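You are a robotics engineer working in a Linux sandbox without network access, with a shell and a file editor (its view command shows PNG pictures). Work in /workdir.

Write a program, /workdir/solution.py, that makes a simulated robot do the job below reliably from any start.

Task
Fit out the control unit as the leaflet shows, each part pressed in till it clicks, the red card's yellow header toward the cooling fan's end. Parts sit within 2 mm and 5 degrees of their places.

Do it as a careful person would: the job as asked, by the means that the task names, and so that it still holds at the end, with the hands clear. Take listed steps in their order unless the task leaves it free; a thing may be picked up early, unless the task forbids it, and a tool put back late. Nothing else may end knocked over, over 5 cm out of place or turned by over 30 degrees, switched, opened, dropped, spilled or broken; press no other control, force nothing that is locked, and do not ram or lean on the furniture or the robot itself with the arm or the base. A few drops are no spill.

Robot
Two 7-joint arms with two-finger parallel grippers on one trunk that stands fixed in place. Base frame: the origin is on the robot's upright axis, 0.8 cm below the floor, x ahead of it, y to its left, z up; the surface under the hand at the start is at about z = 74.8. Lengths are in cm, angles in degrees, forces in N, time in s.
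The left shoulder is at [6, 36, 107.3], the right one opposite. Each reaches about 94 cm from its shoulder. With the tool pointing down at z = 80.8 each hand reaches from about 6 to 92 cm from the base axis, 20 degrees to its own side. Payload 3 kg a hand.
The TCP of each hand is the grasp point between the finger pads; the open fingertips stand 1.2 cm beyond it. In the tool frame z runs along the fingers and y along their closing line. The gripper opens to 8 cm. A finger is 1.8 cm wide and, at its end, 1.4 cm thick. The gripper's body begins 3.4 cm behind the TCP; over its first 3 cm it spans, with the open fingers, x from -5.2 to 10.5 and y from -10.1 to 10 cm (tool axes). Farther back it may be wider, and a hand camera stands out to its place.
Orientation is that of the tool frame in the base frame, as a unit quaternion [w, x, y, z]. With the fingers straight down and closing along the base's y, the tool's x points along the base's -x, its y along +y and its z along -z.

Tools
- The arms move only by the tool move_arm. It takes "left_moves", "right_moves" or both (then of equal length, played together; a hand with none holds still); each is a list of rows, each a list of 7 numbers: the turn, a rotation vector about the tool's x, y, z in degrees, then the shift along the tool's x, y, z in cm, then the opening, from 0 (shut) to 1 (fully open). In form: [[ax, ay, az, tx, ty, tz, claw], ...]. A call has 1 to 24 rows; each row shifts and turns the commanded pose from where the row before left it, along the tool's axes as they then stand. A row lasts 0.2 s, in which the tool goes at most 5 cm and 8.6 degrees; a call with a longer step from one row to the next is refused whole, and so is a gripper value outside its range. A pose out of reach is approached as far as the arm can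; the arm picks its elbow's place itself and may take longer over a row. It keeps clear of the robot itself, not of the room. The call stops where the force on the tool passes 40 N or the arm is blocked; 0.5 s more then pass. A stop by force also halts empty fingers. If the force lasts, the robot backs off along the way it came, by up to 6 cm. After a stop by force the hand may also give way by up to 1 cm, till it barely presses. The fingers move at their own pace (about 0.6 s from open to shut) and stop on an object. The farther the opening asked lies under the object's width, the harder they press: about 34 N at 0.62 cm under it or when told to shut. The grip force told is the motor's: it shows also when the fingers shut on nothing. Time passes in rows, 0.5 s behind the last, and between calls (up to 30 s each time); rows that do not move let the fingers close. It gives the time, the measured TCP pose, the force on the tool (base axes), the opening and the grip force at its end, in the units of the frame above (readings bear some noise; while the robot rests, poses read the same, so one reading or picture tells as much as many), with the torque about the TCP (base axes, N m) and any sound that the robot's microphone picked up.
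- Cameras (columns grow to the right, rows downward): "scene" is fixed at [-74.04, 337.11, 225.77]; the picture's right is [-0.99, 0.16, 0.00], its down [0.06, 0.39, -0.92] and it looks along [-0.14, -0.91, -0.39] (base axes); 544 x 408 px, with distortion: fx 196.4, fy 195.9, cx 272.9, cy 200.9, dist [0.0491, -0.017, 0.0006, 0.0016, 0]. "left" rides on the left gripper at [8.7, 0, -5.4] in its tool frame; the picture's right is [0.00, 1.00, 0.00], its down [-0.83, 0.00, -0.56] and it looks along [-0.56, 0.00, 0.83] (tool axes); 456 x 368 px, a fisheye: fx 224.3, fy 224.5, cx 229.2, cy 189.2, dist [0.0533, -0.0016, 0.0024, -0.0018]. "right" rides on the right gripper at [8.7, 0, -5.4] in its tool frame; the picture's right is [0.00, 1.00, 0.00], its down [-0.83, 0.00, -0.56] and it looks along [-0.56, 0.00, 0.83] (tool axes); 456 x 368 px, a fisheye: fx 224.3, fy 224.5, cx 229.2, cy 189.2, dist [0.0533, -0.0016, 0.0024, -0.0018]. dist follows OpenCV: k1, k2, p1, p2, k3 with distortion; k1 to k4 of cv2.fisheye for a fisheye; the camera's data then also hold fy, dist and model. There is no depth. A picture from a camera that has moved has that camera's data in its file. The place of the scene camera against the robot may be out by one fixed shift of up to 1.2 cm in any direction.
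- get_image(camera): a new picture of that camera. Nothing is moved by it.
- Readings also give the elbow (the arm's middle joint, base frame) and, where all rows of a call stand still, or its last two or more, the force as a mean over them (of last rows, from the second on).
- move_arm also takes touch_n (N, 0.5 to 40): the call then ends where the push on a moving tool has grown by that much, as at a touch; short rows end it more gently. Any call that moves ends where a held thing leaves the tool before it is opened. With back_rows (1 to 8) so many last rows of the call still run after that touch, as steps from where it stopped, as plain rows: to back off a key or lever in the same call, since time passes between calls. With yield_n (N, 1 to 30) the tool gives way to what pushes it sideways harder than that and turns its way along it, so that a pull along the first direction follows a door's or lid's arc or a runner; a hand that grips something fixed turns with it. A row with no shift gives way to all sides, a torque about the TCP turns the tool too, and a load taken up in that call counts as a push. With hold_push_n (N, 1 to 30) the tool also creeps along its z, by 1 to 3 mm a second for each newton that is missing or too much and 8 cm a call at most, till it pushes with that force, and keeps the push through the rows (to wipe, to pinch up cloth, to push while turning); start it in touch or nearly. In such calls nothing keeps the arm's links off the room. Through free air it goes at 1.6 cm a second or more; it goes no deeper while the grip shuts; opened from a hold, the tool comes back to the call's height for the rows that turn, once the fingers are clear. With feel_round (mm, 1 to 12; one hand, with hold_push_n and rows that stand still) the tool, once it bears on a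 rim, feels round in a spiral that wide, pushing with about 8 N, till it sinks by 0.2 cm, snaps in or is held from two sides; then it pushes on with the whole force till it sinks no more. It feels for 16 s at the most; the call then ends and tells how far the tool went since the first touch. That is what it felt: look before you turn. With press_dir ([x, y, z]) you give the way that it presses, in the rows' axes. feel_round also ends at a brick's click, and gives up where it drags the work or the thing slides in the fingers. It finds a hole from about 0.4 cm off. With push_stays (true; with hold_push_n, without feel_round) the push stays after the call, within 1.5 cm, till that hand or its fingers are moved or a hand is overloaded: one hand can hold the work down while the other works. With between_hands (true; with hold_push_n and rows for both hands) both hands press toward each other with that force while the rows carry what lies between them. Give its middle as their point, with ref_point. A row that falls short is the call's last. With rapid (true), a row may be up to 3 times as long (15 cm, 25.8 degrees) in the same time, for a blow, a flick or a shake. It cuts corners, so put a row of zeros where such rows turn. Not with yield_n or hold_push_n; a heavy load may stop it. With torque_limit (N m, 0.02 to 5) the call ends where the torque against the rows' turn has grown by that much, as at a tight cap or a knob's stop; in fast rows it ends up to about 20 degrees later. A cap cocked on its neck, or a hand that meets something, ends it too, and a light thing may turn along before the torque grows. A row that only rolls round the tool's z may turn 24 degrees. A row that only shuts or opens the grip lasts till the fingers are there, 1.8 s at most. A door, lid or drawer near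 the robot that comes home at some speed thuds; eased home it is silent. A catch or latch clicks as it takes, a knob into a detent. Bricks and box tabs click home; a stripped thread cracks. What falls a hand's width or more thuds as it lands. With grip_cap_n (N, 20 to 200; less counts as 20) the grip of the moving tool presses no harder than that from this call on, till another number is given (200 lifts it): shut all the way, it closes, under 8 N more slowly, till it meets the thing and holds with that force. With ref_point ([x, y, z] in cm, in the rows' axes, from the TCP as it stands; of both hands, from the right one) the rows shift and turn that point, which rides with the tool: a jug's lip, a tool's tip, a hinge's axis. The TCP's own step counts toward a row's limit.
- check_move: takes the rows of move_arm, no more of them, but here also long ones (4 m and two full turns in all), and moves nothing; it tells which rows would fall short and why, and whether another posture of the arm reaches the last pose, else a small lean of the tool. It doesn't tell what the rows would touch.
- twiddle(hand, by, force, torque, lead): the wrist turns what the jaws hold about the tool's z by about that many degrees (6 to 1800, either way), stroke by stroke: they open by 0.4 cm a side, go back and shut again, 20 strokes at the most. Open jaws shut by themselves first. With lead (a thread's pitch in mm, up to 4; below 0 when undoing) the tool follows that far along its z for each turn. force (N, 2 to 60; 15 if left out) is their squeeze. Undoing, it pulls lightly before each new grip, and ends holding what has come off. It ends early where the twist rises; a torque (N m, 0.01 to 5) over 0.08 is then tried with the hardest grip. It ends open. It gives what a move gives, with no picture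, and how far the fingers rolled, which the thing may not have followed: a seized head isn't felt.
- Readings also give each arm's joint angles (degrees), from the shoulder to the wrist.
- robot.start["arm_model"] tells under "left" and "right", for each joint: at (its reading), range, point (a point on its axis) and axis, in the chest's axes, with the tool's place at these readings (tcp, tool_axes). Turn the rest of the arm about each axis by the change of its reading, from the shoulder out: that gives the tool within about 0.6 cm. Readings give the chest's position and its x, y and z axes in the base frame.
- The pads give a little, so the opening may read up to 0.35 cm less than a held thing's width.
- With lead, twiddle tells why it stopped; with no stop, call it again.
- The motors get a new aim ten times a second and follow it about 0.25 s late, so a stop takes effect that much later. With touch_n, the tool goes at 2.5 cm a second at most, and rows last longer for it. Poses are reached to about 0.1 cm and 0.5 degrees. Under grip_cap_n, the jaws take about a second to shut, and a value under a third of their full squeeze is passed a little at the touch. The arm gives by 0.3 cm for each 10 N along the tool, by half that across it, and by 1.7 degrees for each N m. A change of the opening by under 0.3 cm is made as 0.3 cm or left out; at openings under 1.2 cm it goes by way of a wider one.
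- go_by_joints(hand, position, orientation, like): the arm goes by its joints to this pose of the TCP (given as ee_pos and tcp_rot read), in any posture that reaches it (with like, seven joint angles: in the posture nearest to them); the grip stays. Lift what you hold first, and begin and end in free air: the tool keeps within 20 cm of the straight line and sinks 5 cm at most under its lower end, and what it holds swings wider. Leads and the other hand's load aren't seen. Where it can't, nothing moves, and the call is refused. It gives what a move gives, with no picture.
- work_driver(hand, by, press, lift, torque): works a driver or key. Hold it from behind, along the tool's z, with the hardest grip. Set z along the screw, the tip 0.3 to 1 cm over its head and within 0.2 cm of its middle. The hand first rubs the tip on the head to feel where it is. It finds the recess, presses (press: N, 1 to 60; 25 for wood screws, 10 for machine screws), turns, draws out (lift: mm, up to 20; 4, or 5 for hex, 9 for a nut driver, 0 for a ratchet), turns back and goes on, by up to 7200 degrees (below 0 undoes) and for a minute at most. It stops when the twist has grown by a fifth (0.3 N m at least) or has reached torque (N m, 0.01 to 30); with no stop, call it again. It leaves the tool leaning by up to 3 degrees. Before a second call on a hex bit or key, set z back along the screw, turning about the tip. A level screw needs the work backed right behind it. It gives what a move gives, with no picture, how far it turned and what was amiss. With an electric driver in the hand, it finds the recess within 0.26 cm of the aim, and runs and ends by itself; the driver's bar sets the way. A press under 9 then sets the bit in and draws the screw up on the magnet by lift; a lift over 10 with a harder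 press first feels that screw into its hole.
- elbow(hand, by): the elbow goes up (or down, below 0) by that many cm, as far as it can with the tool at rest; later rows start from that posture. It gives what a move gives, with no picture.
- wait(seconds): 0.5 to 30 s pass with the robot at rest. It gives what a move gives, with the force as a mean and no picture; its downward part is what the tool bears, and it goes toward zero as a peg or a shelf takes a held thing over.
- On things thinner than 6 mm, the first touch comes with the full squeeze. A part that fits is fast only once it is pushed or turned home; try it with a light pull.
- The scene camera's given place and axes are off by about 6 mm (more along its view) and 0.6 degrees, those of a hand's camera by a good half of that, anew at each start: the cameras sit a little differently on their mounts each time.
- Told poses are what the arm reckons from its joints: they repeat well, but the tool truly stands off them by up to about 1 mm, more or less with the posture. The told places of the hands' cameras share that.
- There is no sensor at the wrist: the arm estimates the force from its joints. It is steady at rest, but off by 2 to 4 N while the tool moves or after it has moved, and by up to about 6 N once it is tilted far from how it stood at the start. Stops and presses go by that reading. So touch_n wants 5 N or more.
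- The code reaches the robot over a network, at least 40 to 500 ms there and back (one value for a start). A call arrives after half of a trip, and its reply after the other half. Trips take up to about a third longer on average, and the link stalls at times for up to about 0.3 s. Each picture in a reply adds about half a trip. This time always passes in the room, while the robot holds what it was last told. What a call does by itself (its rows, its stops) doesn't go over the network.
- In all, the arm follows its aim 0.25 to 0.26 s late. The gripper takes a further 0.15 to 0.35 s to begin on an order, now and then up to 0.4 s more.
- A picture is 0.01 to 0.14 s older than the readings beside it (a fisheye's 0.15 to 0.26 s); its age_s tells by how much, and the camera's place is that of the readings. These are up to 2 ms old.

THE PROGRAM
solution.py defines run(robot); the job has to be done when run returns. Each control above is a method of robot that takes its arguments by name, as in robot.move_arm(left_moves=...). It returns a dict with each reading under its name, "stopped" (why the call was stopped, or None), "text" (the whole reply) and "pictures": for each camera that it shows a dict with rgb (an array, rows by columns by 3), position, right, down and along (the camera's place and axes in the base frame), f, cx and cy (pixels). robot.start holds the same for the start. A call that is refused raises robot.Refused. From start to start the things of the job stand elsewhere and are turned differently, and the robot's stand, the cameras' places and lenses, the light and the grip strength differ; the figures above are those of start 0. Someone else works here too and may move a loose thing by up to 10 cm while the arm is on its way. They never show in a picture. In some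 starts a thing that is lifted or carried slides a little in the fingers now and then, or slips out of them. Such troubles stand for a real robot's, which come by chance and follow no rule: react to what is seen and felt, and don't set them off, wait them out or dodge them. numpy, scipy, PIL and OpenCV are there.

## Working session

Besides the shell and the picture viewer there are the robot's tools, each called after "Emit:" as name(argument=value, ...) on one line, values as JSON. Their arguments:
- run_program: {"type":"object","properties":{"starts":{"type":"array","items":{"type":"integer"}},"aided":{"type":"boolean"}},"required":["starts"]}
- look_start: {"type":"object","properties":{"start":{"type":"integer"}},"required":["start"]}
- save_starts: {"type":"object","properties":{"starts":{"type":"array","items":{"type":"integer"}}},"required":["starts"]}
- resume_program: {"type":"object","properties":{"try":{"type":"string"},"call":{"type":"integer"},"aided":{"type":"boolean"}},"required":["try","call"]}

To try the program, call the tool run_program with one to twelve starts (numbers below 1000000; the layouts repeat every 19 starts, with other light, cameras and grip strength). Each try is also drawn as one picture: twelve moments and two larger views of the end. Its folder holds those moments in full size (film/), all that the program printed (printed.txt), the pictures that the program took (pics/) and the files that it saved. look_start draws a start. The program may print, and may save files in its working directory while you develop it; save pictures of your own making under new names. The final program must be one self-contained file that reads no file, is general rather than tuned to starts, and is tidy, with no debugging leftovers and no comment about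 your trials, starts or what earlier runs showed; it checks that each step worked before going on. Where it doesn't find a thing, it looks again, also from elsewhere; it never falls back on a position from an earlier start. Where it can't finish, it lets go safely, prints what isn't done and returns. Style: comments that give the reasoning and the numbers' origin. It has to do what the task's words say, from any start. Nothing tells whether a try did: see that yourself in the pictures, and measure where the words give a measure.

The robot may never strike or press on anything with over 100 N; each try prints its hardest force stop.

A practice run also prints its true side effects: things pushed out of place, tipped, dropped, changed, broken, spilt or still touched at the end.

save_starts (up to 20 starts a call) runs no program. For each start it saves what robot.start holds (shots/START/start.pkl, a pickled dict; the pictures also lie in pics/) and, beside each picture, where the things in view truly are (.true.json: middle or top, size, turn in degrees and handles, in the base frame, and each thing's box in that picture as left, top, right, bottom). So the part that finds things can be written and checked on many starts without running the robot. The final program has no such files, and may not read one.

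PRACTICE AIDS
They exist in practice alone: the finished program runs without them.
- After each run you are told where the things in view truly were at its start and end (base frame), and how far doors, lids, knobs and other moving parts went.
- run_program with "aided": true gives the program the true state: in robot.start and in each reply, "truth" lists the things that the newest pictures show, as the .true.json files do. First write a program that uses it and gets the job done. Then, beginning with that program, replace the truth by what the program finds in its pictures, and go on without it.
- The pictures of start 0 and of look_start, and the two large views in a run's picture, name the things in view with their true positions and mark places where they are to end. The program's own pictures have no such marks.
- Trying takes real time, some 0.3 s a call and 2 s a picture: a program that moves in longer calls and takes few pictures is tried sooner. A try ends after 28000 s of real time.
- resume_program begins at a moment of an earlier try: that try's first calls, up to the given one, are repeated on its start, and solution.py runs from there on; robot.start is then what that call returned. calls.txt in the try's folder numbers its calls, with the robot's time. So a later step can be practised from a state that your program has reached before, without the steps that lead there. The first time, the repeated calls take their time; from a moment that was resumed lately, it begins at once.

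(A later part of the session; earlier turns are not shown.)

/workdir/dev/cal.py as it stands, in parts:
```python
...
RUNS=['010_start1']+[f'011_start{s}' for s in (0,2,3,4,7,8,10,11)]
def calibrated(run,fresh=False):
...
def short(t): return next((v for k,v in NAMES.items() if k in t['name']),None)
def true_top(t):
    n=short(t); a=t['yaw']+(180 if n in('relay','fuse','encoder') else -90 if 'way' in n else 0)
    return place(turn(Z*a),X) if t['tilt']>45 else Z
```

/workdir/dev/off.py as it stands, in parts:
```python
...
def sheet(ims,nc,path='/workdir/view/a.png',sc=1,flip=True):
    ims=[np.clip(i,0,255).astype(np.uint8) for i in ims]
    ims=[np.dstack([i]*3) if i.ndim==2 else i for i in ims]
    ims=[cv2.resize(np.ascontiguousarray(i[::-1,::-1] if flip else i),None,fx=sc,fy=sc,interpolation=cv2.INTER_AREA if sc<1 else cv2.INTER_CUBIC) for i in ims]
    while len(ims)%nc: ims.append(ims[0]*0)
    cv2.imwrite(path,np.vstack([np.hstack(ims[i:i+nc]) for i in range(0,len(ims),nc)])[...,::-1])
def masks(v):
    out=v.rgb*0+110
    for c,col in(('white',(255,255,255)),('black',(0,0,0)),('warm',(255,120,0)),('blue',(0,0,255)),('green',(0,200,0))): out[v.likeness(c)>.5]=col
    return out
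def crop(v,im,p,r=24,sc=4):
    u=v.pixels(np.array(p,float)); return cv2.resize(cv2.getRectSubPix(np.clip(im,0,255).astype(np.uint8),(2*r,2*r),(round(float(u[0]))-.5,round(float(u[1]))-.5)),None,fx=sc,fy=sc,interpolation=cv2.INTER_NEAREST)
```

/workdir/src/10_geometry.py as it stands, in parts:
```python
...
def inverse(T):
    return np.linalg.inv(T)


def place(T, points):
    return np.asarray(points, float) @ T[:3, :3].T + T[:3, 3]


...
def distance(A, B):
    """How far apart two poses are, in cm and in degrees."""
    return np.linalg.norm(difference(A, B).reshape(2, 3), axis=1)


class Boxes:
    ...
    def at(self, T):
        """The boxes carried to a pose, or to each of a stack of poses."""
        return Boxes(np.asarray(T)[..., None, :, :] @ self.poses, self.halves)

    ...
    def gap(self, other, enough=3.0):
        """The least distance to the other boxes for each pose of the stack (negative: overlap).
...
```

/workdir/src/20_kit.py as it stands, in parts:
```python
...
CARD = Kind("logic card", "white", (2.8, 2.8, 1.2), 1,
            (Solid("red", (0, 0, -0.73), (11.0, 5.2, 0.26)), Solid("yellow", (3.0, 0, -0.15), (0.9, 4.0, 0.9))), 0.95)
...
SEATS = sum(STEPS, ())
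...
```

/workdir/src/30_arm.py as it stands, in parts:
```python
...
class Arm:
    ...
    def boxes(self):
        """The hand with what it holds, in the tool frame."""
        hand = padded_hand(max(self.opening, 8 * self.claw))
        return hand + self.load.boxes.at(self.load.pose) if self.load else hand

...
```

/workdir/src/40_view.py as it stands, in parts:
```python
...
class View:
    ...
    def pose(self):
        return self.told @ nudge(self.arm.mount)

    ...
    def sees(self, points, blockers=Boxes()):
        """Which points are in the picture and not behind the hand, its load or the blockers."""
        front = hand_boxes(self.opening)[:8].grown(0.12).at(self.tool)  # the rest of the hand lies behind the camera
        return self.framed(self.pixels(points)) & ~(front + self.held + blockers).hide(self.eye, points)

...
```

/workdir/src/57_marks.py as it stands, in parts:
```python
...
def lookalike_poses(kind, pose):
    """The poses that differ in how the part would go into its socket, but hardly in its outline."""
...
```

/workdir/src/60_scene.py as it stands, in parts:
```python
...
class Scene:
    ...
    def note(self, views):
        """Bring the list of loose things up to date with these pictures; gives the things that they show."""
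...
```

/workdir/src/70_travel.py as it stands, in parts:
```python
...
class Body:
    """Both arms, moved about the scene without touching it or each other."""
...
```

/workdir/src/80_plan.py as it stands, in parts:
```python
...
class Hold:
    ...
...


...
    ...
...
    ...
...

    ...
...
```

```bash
        cost[i] += 3 * blockers.grown(0.1).hide(eye, corners).any()
        cost[i] -= 3 * min(2, sum(any(facing_marks(thing.kind, pose, scene.scale, eye)) for pose in unseen))
        cost[i] += sum(8 * max(unit(eye - centre) @ unit(view.eye - centre) - 0.6, 0) for view in views)
    # The hand on the thing's side is the first choice, as it does not send the other away.
    costs = np.array([cost + body.effort(arm, poses) - np.clip(arm.sign * centre[1] / 15, -1.5, 1.5) for arm in body.arms])
    which, best = np.unravel_index(costs.argmin(), costs.shape)
    if np.isinf(costs.min()):
        raise Trouble(f"no hand gets near enough to see the {thing.kind.name}")
    body.travel(body.arms[which], poses[best])
    return body.arms[which].look()


def refit(scene, thing, views, reaches):
    """Fit a lying thing's pose to the pictures' edges; gives the agreement."""
    lifted = thing.kind is CARD
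    leeway = leeway_along(thing.pose[:3, :3], (0.5, 0.5, 0.3 * lifted), (4 * lifted, 4 * lifted, 6))
    thing.pose, agreed = fit_pose(views, thing.kind.outlined, scene.scale, thing.pose, leeway, reaches, scene.obstacles(but=thing))
    return agreed


def examine(body, thing):
    """Look at a thing from close by till it is clear that it is this part, and which end is its top."""
    scene, kind, views = body.scene, thing.kind, []
    unseen = lookalike_poses(kind, thing.pose)
    while len(views) < 5:
        views.append(next_look(body, thing, unseen, views))
        scene.note(views)
        same = [t for t in scene.things if t.kind is kind and np.linalg.norm(t.pose[:2, 3] - thing.pose[:2, 3]) < 1.5]
        if not same:
            return None
        thing = same[0]
        refit(scene, thing, views, (4, 2))
        poses = lookalike_poses(kind, thing.pose)
        strengths = np.array([mark_strength(kind, pose, scene.scale, views, scene.obstacles(but=thing)) for pose in poses])
        unseen = [pose for pose, strength in zip(poses, strengths) if np.isnan(strength)]
        # An end that could not be seen counts for just more than a blank one.
        ranks = np.argsort(np.nan_to_num(strengths, nan=0.07))
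        thing.pose, thing.views = poses[ranks[-1]], views
        print("   examine", kind.name, np.round(strengths, 2), round(thing.misfits[kind], 2))  # DEV
        clear = strengths[ranks[-1]] > (0.4 if kind in (PILLAR, CARD, FAN) else 0.11) or len(poses) == 1
        if clear and len(views) > (kind is CARD):  # the card's tilt takes two pictures
            return thing
    if len(unseen) != 1 and not strengths[ranks[-1]] > 0.07:
        raise Trouble(f"the {kind.name} shows no top")
    return thing


EOF
cat > src/80_plan.py <<'EOF'
# ------------------------------------------------------------------- planning

PLAY = 0.6  # between each finger and a part that it passes
PAD_POINTS = np.array(list(itertools.product(np.linspace(-PAD, PAD, 9), [0], np.linspace(-0.4, FINGERTIP, 9))))
AXES = [sign * axis for axis in (X, Y, Z) for sign in (1, -1)]
SQUARE_TURNS = [frame(x, z) for x, z in itertools.product(AXES, AXES) if x @ z == 0]


@dataclass(eq=False)
class Grasp:
    pose: np.ndarray  # of the tool, in the part's frame
    width: float
    cost: float = 0.0

    @property
    def open_hand(self):
        return padded_hand(self.width + 2 * PLAY)


@dataclass(eq=False)
class Hold:
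    """An arm that has a part in a grasp, with the part in a certain pose."""
    arm: Arm
    grasp: Grasp
    part: np.ndarray
    cost: float = 0.0

    @property
    def tool(self):
        return self.part @ self.grasp.pose


@dataclass
class Route:
    first: Hold
    last: Hold
    meeting: np.ndarray  # the part's pose as it passes from hand to hand; None if one hand keeps it
    cost: float
    to_seat: bool = False


def grasps_of(kind, scale):
    """The ways to take a part between the pads, from any side, straight or leaning about the closing line.

    From the top the pads go as far down as the socket allows. From elsewhere they leave that much
    of the top free for the other hand, and stop 0.2 cm short of the far face, which lies on the bench.
    """
    half, hold = scale * np.array(kind.size) / 2, scale * kind.hold
    below_top = np.clip(half[2] - hold - 0.3, 0.9 - half[2], 0.85)
    grasps = []
    for square, lean in itertools.product(SQUARE_TURNS, (0, 15, -15, 30, -30)):
        across, closing, approach = square[:3, :3].T
        if (kind is CARD and (approach[2] >= 0 or not closing[1])) or (kind is PILLAR and closing[2]):
            continue
        pose = square @ turn(Y * lean)
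        pad = place(pose, PAD_POINTS)
        depth = hold - half[2] if approach[2] < 0 else below_top if approach[2] else min(half @ abs(approach) - 0.2, 0.85)
        origin = approach * (depth - (pad @ approach).max())
        if across[2]:
            origin += Z * (below_top - pad[:, 2].max())
        else:  # the middle of what the pads cover lies on the part's axis, so that a push does not tip it
            origin -= across * (pad[(pad + origin) @ approach > -half @ abs(approach)] @ across).mean()
        grasps.append(Grasp(shift(origin) @ pose, 2 * half @ abs(closing), abs(lean) / 20 + 2 * abs(closing[2])))
    return grasps


def free_spots(scene, but=None):
    """Places on the bench with much room round them, which both hands reach; the best first."""
    spots = np.array([shift(x, y, scene.height) for x in range(36, 73, 3) for y in range(-33, 34, 3)])
    room = Boxes([np.eye(4)], [(0.1, 0.1, 6)]).at(spots).gap(scene.obstacles(but), 8)
    room = np.minimum(room, scene.inset(spots[:, :3, 3]))
    chosen = []
    for i in np.argsort(0.1 * np.linalg.norm(spots[:, :2, 3] - (50, 0), axis=1) - room):
        if room[i] > 3 and len(chosen) < 7 and all(distance(spots[i], spot)[0] > 6 for spot in chosen):
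            chosen.append(spots[i])
    return chosen


class Planner:
    """Finds a way for one part from where it is, on the bench or in a hand, toward its seat."""

    def __init__(self, body, thing, seat):
        self.body, self.scene, self.thing, self.seat = body, body.scene, thing, seat
        self.grasps = grasps_of(thing.kind, self.scene.scale)
        self.obstacles = self.scene.obstacles(but=thing)
        self.spots = free_spots(self.scene, but=thing)

    def holds(self, arms, grasps, poses, costs=0.0):
        """Each way to hold the part in one of these poses, with the hand coming straight from above."""
        costs = np.broadcast_to(costs, len(poses))
        found = []
        for grasp in grasps:
            tools = poses @ grasp.pose
            for i in np.flatnonzero(tools[:, 2, 2] < -0.7):
                hand = grasp.open_hand
                hover = self.body.hover(hand + self.thing.boxes.at(inverse(grasp.pose)), tools[i])
                gaps = hand.at(np.linspace(tools[i], hover, 5)).gap(self.obstacles, 1.0)
                gap = min(gaps.min(), gaps[-1] - 0.3, hand[6:].at(tools[i]).lowest() - self.scene.height)
                if gap > 0.03:
                    found.append((grasp, poses[i], costs[i] + grasp.cost + 3 * max(0.6 - gap, 0), tools[i], hover))
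        holds = []
        for arm in arms if found else ():
            strain = arm.kinematics.solve(np.array([f[3:] for f in found]).reshape(-1, 4, 4))[1].reshape(-1, 2).max(1)
            holds += [Hold(arm, *f[:2], f[2] + s) for f, s in zip(found, strain) if np.isfinite(s)]
        return holds

    def seat_poses(self):
        return self.scene.board @ seated_pose(self.seat, self.scene.scale) @ np.array(symmetries(self.thing.kind)), 0.0

    def bench_poses(self, upright):
        """Poses of the part on the free spots, upright or not, and their costs."""
        turns = np.array([t for t in SQUARE_TURNS if (t[2, 2] > 0) == upright and (t[0, 0] or t[0, 1] > 0)])
        turns[:, 2, 3] = -self.thing.boxes.at(turns).lowest()
        poses = np.array([spot @ t for spot in self.spots for t in turns]).reshape(-1, 4, 4)
        free = self.thing.boxes.at(poses).gap(self.obstacles) > 1.5
        return poses[free], np.repeat(0.5 * np.arange(len(self.spots)), len(turns))[free]

    def can_pass(self, giving, taking):
        """Whether the taking hand can come and the giving hand can leave without touching the other."""
        def along(grasp):
            return grasp.pose @ np.array([shift(0, 0, -back) for back in (0, 0.5, 1, 2, 4, 7)])

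        return min(a.open_hand.at(along(a)).gap((b.open_hand + padded_hand(b.width)).at(b.pose), 0.5).min()
                   for a, b in ((giving, taking), (taking, giving))) > 0.02

    def meeting(self, first, last):
        """The best pose for the part to pass from hand to hand, low over a free spot, and its cost.

        The hands lean toward each other by equal amounts, each from its own side.
        """
        giving, taking = first.grasp.pose[:3, 2], last.grasp.pose[:3, 2]
        down = giving + taking if giving @ taking > -0.95 else first.grasp.pose[:3, 0]
        level = frame(-first.arm.sign * Y, -Z) @ inverse(frame(giving - taking, down))
        ways = list(itertools.product(enumerate(self.spots[:5]), (0, 25, -25, 50, -50), (0, 25, -25, 90, -90, 180)))
        poses = np.array([spot @ turn(Z * heading) @ turn(Y * roll) @ level for (_, spot), heading, roll in ways])
        hands = first.grasp.open_hand.at(first.grasp.pose) + last.grasp.open_hand.at(last.grasp.pose)
        poses = self.body.hover(hands + self.thing.boxes, poses)
        cost = np.array([0.5 * rank + abs(heading) / 25 + min(abs(roll), 50) / 25 for (rank, _), heading, roll in ways])
        cost[self.body.clearance(hands, poses, self.obstacles) < ROOM] = np.inf
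        for hold in (first, last):
            tools = poses @ hold.grasp.pose
            cost[tools[:, 2, 2] > 0.1] = np.inf
            if np.isfinite(cost).any():
                cost[np.isfinite(cost)] += hold.arm.kinematics.solve(tools[np.isfinite(cost)])[1]
        return poses[cost.argmin()], cost.min()

    def connect(self, firsts, poses, costs):
        """The cheapest route from one of these holds to one of these poses of the part, or None."""
        grasps = list(dict.fromkeys(self.grasps + [hold.grasp for hold in firsts]))
        lasts = self.holds(self.body.arms, grasps, poses, costs)
        best, meetings = None, {}
        for first, last in sorted(itertools.product(firsts, lasts), key=lambda pair: pair[0].cost + pair[1].cost):
            meeting, cost = None, first.cost + last.cost
            if best and best.cost <= cost:
                break
            if first.arm is not last.arm and self.spots:
                pair = first, last.grasp
                if pair not in meetings:
                    meetings[pair] = self.meeting(first, last) if self.can_pass(first.grasp, last.grasp) else (None, np.inf)
                meeting, cost = meetings[pair][0], cost + meetings[pair][1]
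            elif first.arm is not last.arm or first.grasp is not last.grasp:
                continue
            if cost < (best.cost if best else np.inf):
                best = Route(first, last, meeting, cost)
        return best

    def route(self, arm=None, to_seat=True):
        """The way to the seat; failing that, to a free spot, where the part can be taken in another grasp.

        With an arm given, the part is in that hand already.
        """
        if arm:
            firsts = [Hold(arm, Grasp(inverse(self.thing.pose), arm.opening), arm.pose @ self.thing.pose)]
        else:
            firsts = self.holds(self.body.arms, self.grasps, self.thing.pose[None])
        route = to_seat and self.connect(firsts, *self.seat_poses())
        if route:
            return replace(route, to_seat=True)
        for upright in (True, False):
            route = self.connect(firsts, *self.bench_poses(upright))
            if route:
                return route
        raise Trouble(f"there is no way to move the {self.thing.kind.name}")


EOF
cat > src/85_handle.py <<'EOF'
# ------------------------------------------------------------- handling parts

TOUCH = 8    # N; the force reading is off by up to 4 N in motion
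PRESS = 30   # N; push fits take up to 25 N


def close_on(arm, width):
    """Shut the fingers; tells whether they hold something of this width. The pads give by up to 0.35 cm."""
    arm.grip(0)
    if abs(arm.opening - width + 0.08) < 0.3:
        return True
    print("   close_on", round(arm.opening, 2), round(width, 2))  # DEV
    arm.grip(max(arm.opening, width) + 2 * PLAY)
    return False


def release(arm):
    arm.grip(arm.opening + 2 * PLAY)
    thing, arm.load = arm.load, None
    return thing


def pick(body, hold, thing):
    """Take a part off the bench, after a last look at it from right above."""
    scene, arm, grasp, name = body.scene, hold.arm, hold.grasp, thing.kind.name
    body.travel(arm, body.hover(grasp.open_hand, hold.tool), opening=grasp.width + 2 * PLAY)
    view = arm.look()
    agreed = refit(scene, thing, [view] + thing.views * (thing.kind is CARD), (5, 3, 2))
    print("   pick", arm.side, round(agreed, 2), np.round(difference(hold.part, thing.pose), 2))  # DEV
    if agreed < 0.35 or (distance(hold.part, thing.pose) > (0.7, 10)).any():
        raise Trouble(f"the {name} is no longer where it was")
    goal = thing.pose @ grasp.pose
    arm.move(body.hover(grasp.open_hand, goal))
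    if not arm.move(goal, step=0.5, touch_n=TOUCH) and distance(arm.pose, goal)[0] > 0.5:
        raise Trouble(f"the hand touched something on its way down to the {name}")
    if not close_on(arm, grasp.width):
        raise Trouble(f"the fingers missed the {name}")
    scene.things.remove(thing)
    arm.load = replace(thing, pose=inverse(arm.pose) @ thing.pose)
    arm.load.pose = between_pads(arm.load.pose)
    body.rise(arm)


def between_pads(pose):
    """A part's pose in the tool frame once the pads have centred it and turned it square."""
    closing = pose[:3, np.argmax(abs(pose[1, :3]))]
    square = Rotation.align_vectors([Y * np.sign(closing[1])], [closing])[0].as_rotvec(degrees=True)
    return shift(pose[:3, 3] * (1, 0, 1)) @ turn(square) @ shift(-pose[:3, 3]) @ pose


def fit_load(scene, view, start):
    """Fit the held part's pose in the tool frame to a picture; it can only slide and turn in the pads' plane."""
    bare = copy(view)
    bare.held = Boxes()
    leeway = leeway_along(start[:3, :3], (0.15, 0.03, 0.15), (0.3, 3, 0.3))
    pose, agreed = fit_pose([bare], view.arm.load.kind.outlined, scene.scale, view.tool @ start, leeway, (6, 4, 2))
    return inverse(view.tool) @ pose, agreed


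def measure_load(body, arm):
    """See how the part sits in the fingers, with the bare bench behind it."""
    scene, load = body.scene, arm.load
    if arm.pose[2, 2] > -0.8:
        # The camera's line of sight through the part meets the bench some 10 cm behind the hand.
        poses = body.hover(arm.boxes(), np.array([spot @ turn(Z * heading) @ TOOL_DOWN @ shift(10, 0, 0)
                                                  for spot in free_spots(scene) for heading in range(0, 360, 30)]))
        cost = body.effort(arm, poses, arm.boxes())
        if np.isfinite(cost).any():
            body.travel(arm, poses[cost.argmin()])
    pose, agreed = fit_load(scene, arm.look(), load.pose)
    print("   load", arm.side, round(agreed, 2), np.round(difference(np.eye(4), pose @ inverse(load.pose)), 2))  # DEV
    if agreed > 0.4:
        load.pose = pose


def hand_over(body, route):
    """Pass the part to the other hand."""
    giver, taker, grasp = route.first.arm, route.last.arm, route.last.grasp
    name = giver.load.kind.name
    body.travel(giver, route.meeting @ route.first.grasp.pose)
    goal = giver.pose @ giver.load.pose @ grasp.pose
    body.travel(taker, goal @ shift(0, 0, -12), meeting=True, opening=grasp.width + 2 * PLAY)
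    taken = (taker.move(goal @ shift(0, 0, -3), step=3) and taker.move(goal, step=0.5, touch_n=TOUCH)
             and close_on(taker, grasp.width))
    if taken:
        part = giver.pose @ giver.load.pose
        taker.load = replace(release(giver), pose=between_pads(inverse(taker.pose) @ part))
    leaver = giver if taken else taker
    leaver.move(leaver.aim @ shift(0, 0, -10), step=3)
    body.park(leaver)
    if not taken:
        raise Trouble(f"the {taker.side} hand could not take the {name} over")


def put_down(body, hold):
    """Set the part down on a free spot, after a look that it is still free."""
    scene, arm = body.scene, hold.arm
    body.travel(arm, body.hover(arm.boxes(), hold.tool))
    view = arm.look()
    reach = max(hold.arm.load.kind.outlined[0].size) / 2 + 1.5
    spot = shift(*hold.part[:2, 3], scene.height)
    points = place(spot, [(*(r * bearing), 0) for bearing in BEARINGS for r in (reach / 3, 2 * reach / 3, reach)])
    if (view.sample(view.likeness("bench"), view.pixels(points))[view.sees(points)] < 0.2).sum() > 6:
        scene.things.append(Thing(None, spot, Boxes([np.eye(4)], [(reach, reach, 6)]), {}))
        return
    arm.move(raised(hold.tool, 0.8), step=0.5, touch_n=TOUCH) and arm.move(raised(hold.tool, -0.6), step=0.12, touch_n=5)
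    pose = arm.pose @ arm.load.pose
    scene.things.append(replace(release(arm), pose=pose))
    body.rise(arm)


def sight_board(scene, view):
    """The board's pose as this picture shows it. What is off in this arm's posture is off alike for its tool."""
    board, agreed = fit_pose([view], LANDMARKS, scene.scale, scene.board, leeway_along(np.eye(3), (0.5, 0.5, 0.1), (0, 0, 1)),
                             (5, 3, 2), scene.fitted_boxes)
    print("   board", round(agreed, 2), np.round(difference(scene.board, board), 2))  # DEV
    if agreed < 0.5:
        raise Trouble("the board is no longer where it was")
    scene.board = raised(board, scene.board[2, 3] - board[2, 3])
    return board


def press_in(arm, home, entry):
    """Lower the part to its seat and press it home; tells whether it clicked there."""
    def height():
        return arm.pose[2, 3] - home[2, 3]

    def press(**options):
        arm.stay(4, hold_push_n=PRESS, press_dir=(-arm.aim[2, :3]).tolist(), **options)
        print("   press", options, round(height(), 2), arm.link.clicks - clicks, np.round(arm.pose[:2, 3] - home[:2, 3], 2), arm.reading("ft_force"))  # DEV

    clicks = arm.link.clicks
    if not arm.move(raised(home, entry + 0.7), step=0.5, touch_n=TOUCH):
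        return False
    arm.move(raised(home, -0.5), step=0.15, touch_n=6)
    print("   touch", round(height(), 2), arm.link.clicks - clicks, np.round(arm.pose[:2, 3] - home[:2, 3], 2))  # DEV
    if arm.link.clicks == clicks and height() < 0.55 * entry:  # it has gone in and rests on the catch
        press()
    if arm.link.clicks == clicks and height() < entry + 0.4:
        press(feel_round=4)
    if arm.link.clicks == clicks and height() < 0.55 * entry:
        press()
    return arm.link.clicks > clicks and abs(height()) < 0.45


def insert(body, hold, seat):
    """Line the part up with its seat by sight and press it in."""
    scene, arm = body.scene, hold.arm
    on_board = inverse(scene.board) @ hold.part
    body.travel(arm, body.hover(arm.boxes(), hold.tool))
    for _ in range(2):
        view = arm.look()
        pose, agreed = fit_load(scene, view, arm.load.pose)
        print("   load at seat", round(agreed, 2), np.round(difference(np.eye(4), pose @ inverse(arm.load.pose)), 2))  # DEV
        home = sight_board(scene, view) @ on_board @ inverse(arm.load.pose)
        arm.move(body.hover(arm.boxes(), home))
        if press_in(arm, home, scene.scale * seat.entry):
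            release(arm)
            scene.fit(seat)
            body.rise(arm)
            return
        body.rise(arm)
    raise Trouble(f"the {seat.kind.name} did not click in")


EOF
cat > src/90_job.py <<'EOF'
# -------------------------------------------------------------------- the job

class Job:
    """Takes each part to its seat, one step at a time, and starts afresh from any step that goes wrong."""

    def __init__(self, robot):
        self.scene = Scene()
        self.body = Body(robot, self.scene)
        self.surveys = 0
        self.tried = []  # where a part was looked for

    def holder(self):
        """The arm that has a part in its fingers, if any."""
        for arm in self.body.arms:
            if arm.load and arm.opening < 0.6:  # the thinnest part measures 1.1 cm
                print(f"The {arm.load.kind.name} has slipped out of the fingers.")
                arm.load = None
                raise Trouble("a part was lost")
        return next((arm for arm in self.body.arms if arm.load), None)

    def find(self, kind):
        """A part of this kind, examined. Of several, those not tried yet come first, then the likeliest."""
        def doubt(thing):
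            return thing.misfits[kind] + sum(np.linalg.norm(thing.pose[:2, 3] - place) < 2 for place in self.tried)

        for _ in range(4):
            candidates = [thing for thing in self.scene.things if thing.kind is kind]
            if candidates:
                likeliest = min(candidates, key=doubt)
                self.tried.append(likeliest.pose[:2, 3])
                thing = examine(self.body, likeliest)
                if thing:
                    return thing
        raise Trouble(f"no {kind.name} is in sight")

    def advance(self, seat, to_seat=True):
        """Do the next step toward having a part in this seat, or else on the bench."""
        arm = self.holder()
        if not arm:
            thing = self.find(seat.kind)
            pick(self.body, Planner(self.body, thing, seat).route().first, thing)
            return
        measure_load(self.body, arm)
        route = Planner(self.body, arm.load, seat).route(arm, to_seat)
        print("   route", route.first.arm.side, route.last.arm.side, route.to_seat, round(route.cost, 1), self.body.link.reply["time"])  # DEV
        if route.meeting is not None:
            hand_over(self.body, route)
        elif route.to_seat:
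            insert(self.body, route.last, seat)
        else:
            put_down(self.body, route.last)

    def empty_hands(self, seat):
        for _ in range(4):
            if self.holder():
                self.advance(seat, to_seat=False)

    def take_stock(self, seat):
        """Put down what is held and look the whole bench over, each time from other places."""
        self.empty_hands(seat)
        self.surveys += 1
        survey(self.body, (-4, 0, 4)[self.surveys % 3])

    def fill(self, seat):
        """Get a part into this seat; tells whether that was done."""
        stale, self.tried = not self.scene.calibrated, []
        for _ in range(16):
            try:
                if stale:
                    self.take_stock(seat)
                stale = False
                self.advance(seat)
            except Trouble as trouble:
                print(f"{seat.kind.name}: {trouble}; looking again.")
                stale = True
            if seat in self.scene.fitted:
                return True
        return False

    def finish(self, seat):
        """Let go safely and take the hands away."""
        for step in (lambda: self.empty_hands(seat), *(lambda arm=arm: self.body.park(arm) for arm in self.body.arms)):
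            try:
                step()
            except Trouble as trouble:
                print(f"At the end: {trouble}.")


def run(robot):
    job = Job(robot)
    for seat in SEATS:
        if not job.fill(seat):
            break
        print(f"The {seat.kind.name} is in.", job.body.link.reply["time"])
    job.finish(seat)
    missing = [seat.kind.name for seat in SEATS if seat not in job.scene.fitted]
    print("Not fitted: " + ", ".join(missing) if missing else "All parts are fitted.")
EOF
python3 - <<'EOF'
def sub(path, old, new, count=1):
    s=open(path).read()
    assert old in s, (path, old)
    open(path,'w').write(s.replace(old,new,count))
sub('/workdir/src/10_geometry.py','import itertools\n','import itertools\nfrom copy import copy\n')
sub('/workdir/src/55_things.py','''    misfits: dict  # for each kind that it might be, how badly its outlines fit, in pixels
''','''    misfits: dict  # for each kind that it might be, how badly its outlines fit, in pixels
    views: list = None  # the close pictures of it
''')
sub('/workdir/src/60_scene.py','''        self.things = []
        self.fitted = []
''','''        self.things = []
        self.fitted = []
        self.calibrated = False
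''')
sub('/workdir/src/60_scene.py','''    def fitted_boxes(self):
        return sum((boxes_of(s.kind.solids, self.scale).at(self.board @ seated_pose(s, self.scale)) for s in self.fitted), Boxes())
''','''    def fitted_boxes(self):
        """The fitted parts, in the board's frame."""
        return sum((boxes_of(s.kind.solids, self.scale).at(seated_pose(s, self.scale)) for s in self.fitted), Boxes())
''')
sub('/workdir/src/60_scene.py','''        return self.chassis() + boxes_of([*SOCKETS, *CAPACITORS, *studs], self.scale).at(self.board) + self.fitted_boxes()
''','''        return (boxes_of([CHASSIS, *SOCKETS, *CAPACITORS, *studs], self.scale) + self.fitted_boxes()).at(self.board)
''')
sub('/workdir/src/60_scene.py','''    def chassis(self):
        return boxes_of([CHASSIS], self.scale).at(self.board)

''','')
sub('/workdir/src/75_look.py','''level, (6, 4, 2), scene.fitted_boxes)
                             for way in (np.eye(4), turn(Z * 180)))''','''level, (6, 4, 2), scene.fitted_boxes().at(board @ way))
                             for way in (np.eye(4), turn(Z * 180)))''')
sub('/workdir/src/85_handle.py','(5, 3, 2), scene.fitted_boxes)','(5, 3, 2), scene.fitted_boxes().at(scene.board))')
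sub('/workdir/src/85_handle.py','scene.fit(seat)','scene.fitted.append(seat)')
sub('/workdir/src/70_travel.py','def travel(self, arm, goal, meeting=False):','def travel(self, arm, goal, meeting=False, opening=None):')
sub('/workdir/src/70_travel.py','''        self.rise(arm)
        obstacles''','''        self.rise(arm)
        if opening:
            arm.claw = min(opening / 8, 1.0)
        obstacles''')
sub('/workdir/src/45_edges.py','''    return pose, scale, min(agreement([e for e in edges if e.view.arm is arm], pose, scale) for arm in arms)
''','''    return pose, scale, min(agreement([e], pose, scale) for e in edges if e.sought > 50)
''')
sub('/workdir/src/45_edges.py','''to pictures of the board."""''','''to pictures of the board.

    Gives the pose, the scale and the worst picture's agreement, which is low if the board was moved meanwhile.
    """''')
EOF
cat > dev/build.sh <<'EOF'
#!/bin/bash
cd /workdir
if [ "$1" = final ]; then cat src/*.py | grep -v '# DEV' > solution.py; else cat src/*.py dev/rec.py > solution.py; fi
python3 -m pyflakes solution.py 2>/dev/null; python3 -c "import ast;ast.parse(open('/workdir/solution.py').read())"; wc -l solution.py
EOF
chmod +x dev/build.sh; dev/build.sh
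cat > dev/t24.py <<'EOF'
exec(open('/workdir/dev/cal.py').read())
for run in RUNS:
    sc,arms,views,truth=calibrated(run); sc.note(views[:8])
    link=arms['left'].link; body=Body(link.robot,sc); body.link=link; body.arms=(arms['left'],arms['right'])
    tr=[t for t in truth if short(t)]
    out=[]; t0=time.time()
    for seat in SEATS:
        c=[t for t in sc.things if t.kind is seat.kind]
        if not c: out.append('none '+seat.kind.name); continue
        t=min(c,key=lambda t:t.misfits[t.kind])
        m=min(tr,key=lambda q:np.linalg.norm(np.array(q['centre'][:2])-t.pose[:2,3]))
        if np.linalg.norm(np.array(m['centre'][:2])-t.pose[:2,3])<1.5 and t.kind is not CARD:
            t.pose=max(lookalike_poses(t.kind,t.pose),key=lambda p:p[:3,2]@true_top(m))
        try:
            r=Planner(body,t,seat).route()
            lean=lambda h:int(round(np.degrees(np.arccos(-h.tool[2,2]))))
            out.append(f"{seat.kind.name[:9]}:{r.first.arm.side[0]}{lean(r.first)}>{r.last.arm.side[0]}{lean(r.last)}{'' if r.to_seat else ' BENCH'} {r.cost:.1f}")
        except Trouble as e: out.append('!!'+str(e))
        sc.things.remove(t); sc.fitted.append(seat)
    print(run,'%.0fs'%(time.time()-t0),sc.board[:2,3],' | '.join(out))
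EOF
python3 dev/t24.py
```

```text
1719 solution.py
010_start1 21s [74.83 -6.06] orange re:l0>r0 BENCH 0.0 | blue rela:l15>r30 5.0 | orange re:l15>r30 BENCH 7.1 | encoder m:r15>l30 4.4 | cooling f:r15>r15 2.6 | yellow fu:l0>r30 2.2 | red fuse:r0>l0 0.5 | blue fuse:r0>l0 1.1 | board pil:l0>r15 0.8 | board pil:r0>l0 BENCH 0.0 | board pil:r0>l15 0.8 | board pil:l0>r0 0.2 | logic car:r8>r15 2.7 | !!there is no way to move the 3-way terminal block | 5-way ter:l0>r0 0.4 | !!there is no way to move the 2-way terminal block | 4-way ter:l0>r0 0.4
011_start0 9s [64.09  9.85] orange re:l0>r0 0.0 | blue rela:r0>l0 0.0 | orange re:l0>r0 0.0 | encoder m:r0>l0 0.0 | cooling f:l0>l0 0.9 | yellow fu:l0>r0 0.5 | red fuse:l0>r0 0.5 | blue fuse:l0>r0 0.5 | board pil:r0>l0 0.2 | board pil:l0>r15 1.7 | board pil:r0>l15 0.8 | board pil:r0>l0 0.4 | logic car:l0>l0 0.1 | 3-way ter:l0>r0 0.4 | 5-way ter:l15>r0 1.2 | 2-way ter:l15>r15 2.3 | 4-way ter:l15>r0 BENCH 0.8
011_start2 11s [51.41 10.93] orange re:l15>r0 0.9 | blue rela:l0>r0 0.7 | orange re:l0>r0 0.5 | encoder m:r0>l0 0.0 | cooling f:l0>l0 1.0 | yellow fu:l0>r30 4.6 | red fuse:l0>r0 0.3 | blue fuse:l0>r0 0.3 | board pil:l0>r0 0.0 | board pil:r0>l0 0.0 | !!there is no way to move the board pillar | none board pillar | logic car:l14>l0 0.9 | 3-way ter:l0>r0 0.6 | 5-way ter:l30>r0 3.4 | 2-way ter:l0>r0 0.6 | 4-way ter:l0>r0 1.6
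011_start3 14s [61.74 11.76] orange re:l15>r30 3.7 | blue rela:l0>r30 1.8 | orange re:r0>l0 0.0 | encoder m:r0>l0 0.0 | cooling f:r30>r30 5.6 | yellow fu:l30>r0 BENCH 3.5 | red fuse:l0>r15 1.7 | blue fuse:l15>r0 1.3 | board pil:r15>l0 2.4 | board pil:l0>r0 0.0 | board pil:l0>r0 0.0 | board pil:r0>l0 1.1 | logic car:l0>l0 0.0 | 3-way ter:l0>r0 0.6 | 5-way ter:l15>r30 4.8 | 2-way ter:l0>r0 0.5 | 4-way ter:l0>r0 0.5
011_start4 25s [71.2  11.89] orange re:l0>r0 BENCH 0.0 | blue rela:l0>r30 BENCH 3.5 | orange re:l0>r0 BENCH 0.0 | !!there is no way to move the encoder module | cooling f:l15>l15 2.4 | yellow fu:r0>l0 0.5 | red fuse:l15>r30 5.1 | blue fuse:l15>r15 3.4 | board pil:r0>l0 0.0 | board pil:r0>l15 0.8 | board pil:r0>l0 0.0 | !!there is no way to move the board pillar | logic car:l0>l0 0.1 | 3-way ter:l0>r15 1.2 | 5-way ter:l0>r0 0.4 | 2-way ter:l0>l0 BENCH 4.0 | 4-way ter:l0>r0 0.5
011_start7 11s [56.07 -1.76] orange re:l0>r0 0.0 | blue rela:l15>r0 1.0 | orange re:l0>r0 0.0 | encoder m:r0>l15 0.9 | cooling f:r0>r0 1.0 | yellow fu:l0>r0 0.6 | red fuse:l0>r0 0.6 | blue fuse:r0>l0 0.6 | board pil:l0>r0 0.0 | board pil:r0>l0 0.0 | board pil:l0>r0 0.0 | !!there is no way to move the board pillar | logic car:l21>l0 0.0 | 3-way ter:l15>r0 1.3 | 5-way ter:l0>r0 0.5 | 2-way ter:l0>r0 0.5 | 4-way ter:l0>r0 0.5
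011_start8 12s [53.69 17.97] orange re:l0>r30 2.5 | blue rela:l0>r15 1.8 | orange re:r15>l0 0.9 | encoder m:r0>l15 0.8 | cooling f:l15>l15 4.7 | yellow fu:l0>r15 1.8 | red fuse:l0>r0 1.0 | blue fuse:l15>r0 1.4 | !!there is no way to move the board pillar | board pil:l0>r0 0.0 | board pil:l0>r0 0.0 | board pil:r0>l0 0.0 | logic car:r0>r0 0.0 | 3-way ter:r0>l0 0.8 | 5-way ter:r0>l0 0.6 | 2-way ter:l0>r0 2.0 | 4-way ter:l0>r0 0.6
011_start10 19s [68.51 14.15] orange re:l0>r0 BENCH 0.6 | blue rela:l0>r0 BENCH 0.0 | orange re:l15>r15 BENCH 2.0 | encoder m:r30>l30 BENCH 5.4 | cooling f:r0>r0 2.3 | !!there is no way to move the yellow fuse | red fuse:l15>r30 5.6 | blue fuse:l0>r30 3.7 | board pil:l0>r15 1.1 | board pil:r0>l0 0.0 | board pil:r0>l0 0.8 | board pil:r0>l0 0.6 | logic car:l0>l0 0.0 | 3-way ter:l0>r30 4.1 | 5-way ter:r0>l0 0.6 | 2-way ter:l0>r0 0.6 | 4-way ter:r0>l0 1.6
011_start11 13s [59.57 -2.59] orange re:l0>r0 0.5 | blue rela:l0>r0 0.5 | orange re:l0>r0 0.5 | encoder m:r0>l0 1.4 | cooling f:r0>r0 1.3 | yellow fu:l0>r0 1.1 | red fuse:l0>r0 1.3 | blue fuse:l0>r0 2.4 | board pil:l0>r0 0.5 | board pil:l0>r0 0.7 | board pil:r0>l0 0.0 | board pil:r0>l0 0.0 | logic car:r0>r0 0.0 | 3-way ter:l0>r0 0.4 | 5-way ter:l0>r0 0.4 | 2-way ter:l0>r0 1.1 | 4-way ter:l0>r0 0.4
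```

```bash
cd /workdir && cat > dev/t24.py <<'EOF'
exec(open('/workdir/dev/cal.py').read())
for run in (sys.argv[1:] or RUNS):
    sc,arms,views,truth=calibrated(run); sc.note(views[:8])
    link=arms['left'].link; body=Body(link.robot,sc); body.link=link; body.arms=(arms['left'],arms['right'])
    tr=[t for t in truth if short(t)]
    print(run,sc.board[:2,3])
    for seat in SEATS:
        c=[t for t in sc.things if t.kind is seat.kind]
        if not c: print('  none',seat.kind.name); continue
        t=min(c,key=lambda t:t.misfits[t.kind])
        m=min(tr,key=lambda q:np.linalg.norm(np.array(q['centre'][:2])-t.pose[:2,3]))
        real=np.linalg.norm(np.array(m['centre'][:2])-t.pose[:2,3])<1.5
        if real and t.kind is not CARD:
            t.pose=max(lookalike_poses(t.kind,t.pose),key=lambda p:p[:3,2]@true_top(m))
        P=Planner(body,t,seat)
        lean=lambda h:f"{h.arm.side[0]}{int(round(np.degrees(np.arccos(-h.tool[2,2]))))}{'xyz'[abs(h.grasp.pose[:3,1]).argmax()]}:{h.cost:.1f}"
        try: r=P.route(); ok=r.to_seat
        except Trouble: ok=None
        if not ok:
            f=P.holds(body.arms,P.grasps,t.pose[None]); l=P.holds(body.arms,P.grasps,*P.seat_poses())
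            print('  ',seat.kind.name,'NOWAY' if ok is None else 'bench',real,'at',t.pose[:2,3],'board',place(inverse(sc.board),t.pose[:3,3])[:2]/sc.scale,'top',t.pose[:3,2],'seat',place(sc.board,[seat.x,seat.y,0])[:2])
            print('       picks',*[lean(h) for h in sorted(f,key=lambda h:h.cost)[:7]],'| seats',*[lean(h) for h in sorted(l,key=lambda h:h.cost)[:7]])
            if ok is None:
                fit=sc.fitted; sc.fitted=[]; P=Planner(body,t,seat); print('       early',len(P.holds(body.arms,P.grasps,t.pose[None]))); sc.fitted=fit
                print('       near',[(o.kind.name if o.kind else None,np.round(o.pose[:2,3]-t.pose[:2,3],1).tolist()) for o in sc.things if o is not t and distance(o.pose,t.pose)[0]<6], 'clutter',round(float(t.boxes.at(t.pose).gap(sc.clutter,20)),1))
        sc.things.remove(t); sc.fitted.append(seat)
EOF
python3 dev/t24.py
```

```text
010_start1 [74.83 -6.06]
   orange relay bench True at [80.18 26.62] board [-30.67   1.47] top [-0.81 -0.59 -0.  ] seat [82.36  5.15]
       picks l0y:0.0 l0y:0.0 l15y:0.8 l15y:0.8 l30y:1.5 l0z:2.0 l15y:2.4 | seats l15x:1.0 l15x:1.0 l15x:1.0 l15x:1.0 l30x:1.5 l30x:1.5 l30x:1.5
   orange relay bench True at [85.93 14.11] board [-19.75   8.09] top [0.77 0.64 0.  ] seat [81.33 -3.79]
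       picks l15z:4.1 | seats r15x:2.0 r15x:2.0 r15x:2.1 r15x:2.1 r30y:2.2 r30y:2.2 r30x:2.9
   board pillar bench True at [ 63.19 -49.21] board [40.98 -6.16] top [0.85 0.53 0.  ] seat [ 75.18 -16.17]
       picks r0y:0.0 r15y:0.8 r15y:0.8 r15y:1.0 r30y:1.5 r30y:1.5 | seats r0y:0.0 r0y:0.0 r0y:0.0 r0y:0.0 r0x:0.0 r0x:0.0 r0x:0.0
   3-way terminal block NOWAY True at [56.24 -2.72] board [ -1.12 -17.48] top [0.53 0.85 0.  ] seat [69.33  5.64]
       picks | seats l0y:0.4 l0y:0.4 l0x:0.4 l0x:0.4 l0x:0.4 l0x:0.4 r0y:0.4
       early 0
       near [('2-way terminal block', [-1.3, 5.0]), (None, [-1.2, 5.1]), (None, [-0.1, -0.3]), (None, [-0.8, 1.4]), (None, [-0.7, -0.1])] clutter 20.0
   2-way terminal block NOWAY True at [54.95  2.3 ] board [ -5.6  -19.19] top [ 0.79 -0.62  0.  ] seat [67.73 -8.27]
       picks | seats l0y:0.4 l0y:0.4 l0x:0.4 l0x:0.4 l0x:0.4 l0x:0.4 r0y:0.4
       early 0
       near [(None, [0.1, 0.1]), (None, [1.2, -5.3]), (None, [0.5, -3.6]), (None, [0.6, -5.1])] clutter 20.0
011_start0 [64.09  9.85]
   4-way terminal block bench True at [73.9 46.5] board [35.12 -3.34] top [-0.95  0.31 -0.  ] seat [72.46 18.58]
       picks l0x:0.0 l15x:0.8 l15x:0.8 l0x:1.2 l15x:1.8 l0z:2.0 l0z:2.0 | seats l0y:0.4 l0y:0.4 l0y:0.4 l0y:0.4 l0x:0.4 l0x:0.4 l0x:0.4
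011_start2 [51.41 10.93]
   board pillar NOWAY True at [36.08  7.32] board [-5.14 15.55] top [0.03 1.   0.  ] seat [53.39 11.76]
       picks | seats l0y:0.0 l0y:0.0 l0y:0.0 l0y:0.0 l0y:0.0 l0y:0.0 l0y:0.0
       early 15
       near [('5-way terminal block', [-0.7, -5.9])] clutter 20.0
  none board pillar
011_start3 [61.74 11.76]
   yellow fuse bench True at [68.92 32.33] board [-20.44   7.94] top [-0.21  0.98 -0.  ] seat [61.31 24.25]
       picks l30z:3.5 | seats l0x:0.0 l0x:0.0 l0x:0.0 l0x:0.0 l0y:0.5 l0y:0.5 l15x:0.8
011_start4 [71.2  11.89]
   orange relay bench True at [53.47 37.34] board [-26.57 -11.2 ] top [ 0.81 -0.59 -0.  ] seat [74.77 24.92]
       picks l0y:0.0 l15y:0.8 l15y:0.8 l15y:1.1 l30y:1.5 l30y:1.5 l0z:2.0 | seats l0y:0.0 l0y:0.0 l0x:0.0 l0x:0.0 l0x:0.0 l0x:0.0 l15y:0.8
   blue relay bench True at [65.56 30.63] board [-18.13  -1.5 ] top [1.   0.07 0.  ] seat [75.71 20.51]
       picks l0z:2.0 l0z:2.0 l15z:2.7 l15z:2.8 l30z:3.5 | seats l0y:0.0 l0y:0.0 l0x:0.5 l0x:0.5 l0x:0.5 l0x:0.5 l15y:0.8
   orange relay bench True at [61.9  43.38] board [-30.43  -2.37] top [0.37 0.93 0.  ] seat [76.64 16.11]
       picks l0y:0.0 l0y:0.0 l15y:0.8 l15y:0.8 l15y:0.8 l15y:0.8 l30y:1.5 | seats l0y:0.4 l0y:0.4 l0x:0.5 l0x:0.5 l0x:0.5 l0x:0.5 l15y:0.8
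   encoder module NOWAY True at [ 91.21 -14.82] board [28.15 13.04] top [-0.94 -0.34 -0.  ] seat [77.68 11.22]
       picks | seats l0x:0.0 l0x:0.0 l15x:0.8 l15x:0.8 l15x:0.8 l15x:0.8 l0y:1.5
       early 0
       near [] clutter 20.0
   board pillar NOWAY True at [82.26 -5.45] board [17.91  6.71] top [ 0.81  0.59 -0.  ] seat [71.42  1.71]
       picks | seats l0y:0.0 l0y:0.0 l0y:0.0 l0y:0.0 l0y:0.0 l0y:0.0 l0y:0.0
       early 3
       near [] clutter 18.2
   2-way terminal block bench True at [58.57 31.4 ] board [-20.18  -7.71] top [-0.83 -0.56 -0.  ] seat [65.17  7.54]
       picks l0z:2.0 l15z:2.7 l15z:2.7 l15z:2.7 l30z:3.5 | seats l0y:0.4 l0y:0.4 l0x:0.4 l0x:0.4 l0x:0.4 l0x:0.4 r0y:0.4
011_start7 [56.07 -1.76]
   board pillar NOWAY True at [45.68 15.4 ] board [-15.91 -12.2 ] top [-0.1   0.99  0.  ] seat [ 53.09 -11.49]
       picks | seats l0y:0.0 l0y:0.0 l0y:0.0 l0y:0.0 l0y:0.0 l0y:0.0 l0y:0.0
       early 0
       near [] clutter 20.0
011_start8 [53.69 17.97]
   board pillar NOWAY True at [ 46.63 -12.37] board [ 29.02 -12.49] top [-0.56 -0.83  0.  ] seat [55.35 17.25]
       picks | seats l0y:0.0 l0y:0.0 l0y:0.0 l0y:0.0 l0x:0.0 l0x:0.0 l0x:0.0
       early 0
       near [] clutter 20.0
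011_start10 [68.51 14.15]
   orange relay bench True at [63.1  60.53] board [-48.4   -5.04] top [-0.99 -0.14 -0.  ] seat [74.56 26.22]
       picks l0y:0.0 l0y:0.6 l15y:0.8 l15y:0.8 l15y:1.1 l15y:1.4 l30y:1.5 | seats l0y:0.0 l0y:0.0 l0y:0.0 l0y:0.0 l0x:0.0 l0x:0.0 l0x:0.0
   blue relay bench True at [76.09 32.93] board [-19.47   8.14] top [-0.03 -1.   -0.  ] seat [74.62 21.72]
       picks l0y:0.0 l0y:0.4 l15y:0.8 l15y:0.8 l30y:1.5 | seats l0y:0.0 l0y:0.0 l0y:0.3 l0y:0.3 l15y:0.8 l15y:0.8 l15y:0.8
   orange relay bench True at [87.29 31.71] board [-18.06  19.79] top [-0.98  0.21  0.  ] seat [74.68 17.22]
       picks l15y:1.2 l15y:1.3 l30y:1.6 | seats l0y:0.0 l0y:0.0 l0y:0.6 l0y:0.6 l15y:0.8 l15y:0.8 l15y:0.8
   encoder module bench True at [ 90.22 -23.15] board [39.15 22.14] top [ 0.03 -1.   -0.  ] seat [74.74 12.22]
       picks r30z:3.9 | seats l0y:0.0 l0y:0.0 l0x:0.0 l0x:0.0 l0x:0.0 l0x:0.0 l15y:0.8
   yellow fuse NOWAY True at [82.88  9.23] board [ 5.31 14.91] top [0.1  0.99 0.  ] seat [68.36 26.65]
       picks | seats l0x:0.0 l0x:0.0 l0x:0.0 l0x:0.0 l0y:0.3 l0y:0.3 l0y:0.3
       early 2
       near [] clutter 6.5
011_start11 [59.57 -2.59]
```

```bash
cd /workdir && cat > dev/t25.py <<'EOF'
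exec(open('/workdir/dev/cal.py').read())
for run in RUNS:
    sc,arms,views,truth=calibrated(run); sc.note(views[:8])
    print(run,[(np.round(t.pose[:2,3]).tolist(),np.round(2*t.boxes.halves[0,:2],1).tolist(),next(iter(t.misfits)).colour) for t in sc.things if not t.kind])
sc,arms,views,truth=calibrated(RUNS[0]); ims=[]
for v in views[:8]:
    p=np.array([55.5,0,sc.height])
    if v.sees(p[None])[0] and np.linalg.norm(v.eye-p)<50: ims+=[crop(v,v.rgb,p,r=36,sc=4),crop(v,masks(v),p,r=36,sc=4)]
sheet(ims,4)
EOF
python3 dev/t25.py
```

```text
010_start1 [([58.0, -39.0], [5.8, 3.6], 'white'), ([56.0, -21.0], [2.6, 0.5], 'blue'), ([57.0, -11.0], [2.0, 0.7], 'blue'), ([59.0, -13.0], [2.0, 0.7], 'blue'), ([55.0, 2.0], [2.3, 1.2], 'blue'), ([56.0, -3.0], [2.6, 1.6], 'blue'), ([55.0, -1.0], [9.6, 3.6], 'green'), ([57.0, -32.0], [8.3, 1.5], 'black'), ([56.0, -3.0], [2.2, 0.9], 'blue')]
011_start0 [([57.0, -16.0], [7.8, 6.2], 'white')]
011_start2 [([62.0, -15.0], [7.5, 5.6], 'white')]
011_start3 [([58.0, -16.0], [8.5, 6.5], 'white')]
011_start4 [([67.0, -16.0], [6.6, 4.0], 'white'), ([68.0, -8.0], [9.9, 1.2], 'black')]
011_start7 [([43.0, -26.0], [8.3, 6.3], 'white'), ([103.0, 50.0], [9.7, 3.5], 'white')]
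011_start8 [([53.0, -12.0], [8.5, 6.4], 'white'), ([81.0, 82.0], [14.2, 2.5], 'white')]
011_start10 [([64.0, -14.0], [8.6, 6.6], 'white')]
011_start11 [([52.0, -27.0], [7.6, 5.8], 'white')]
```

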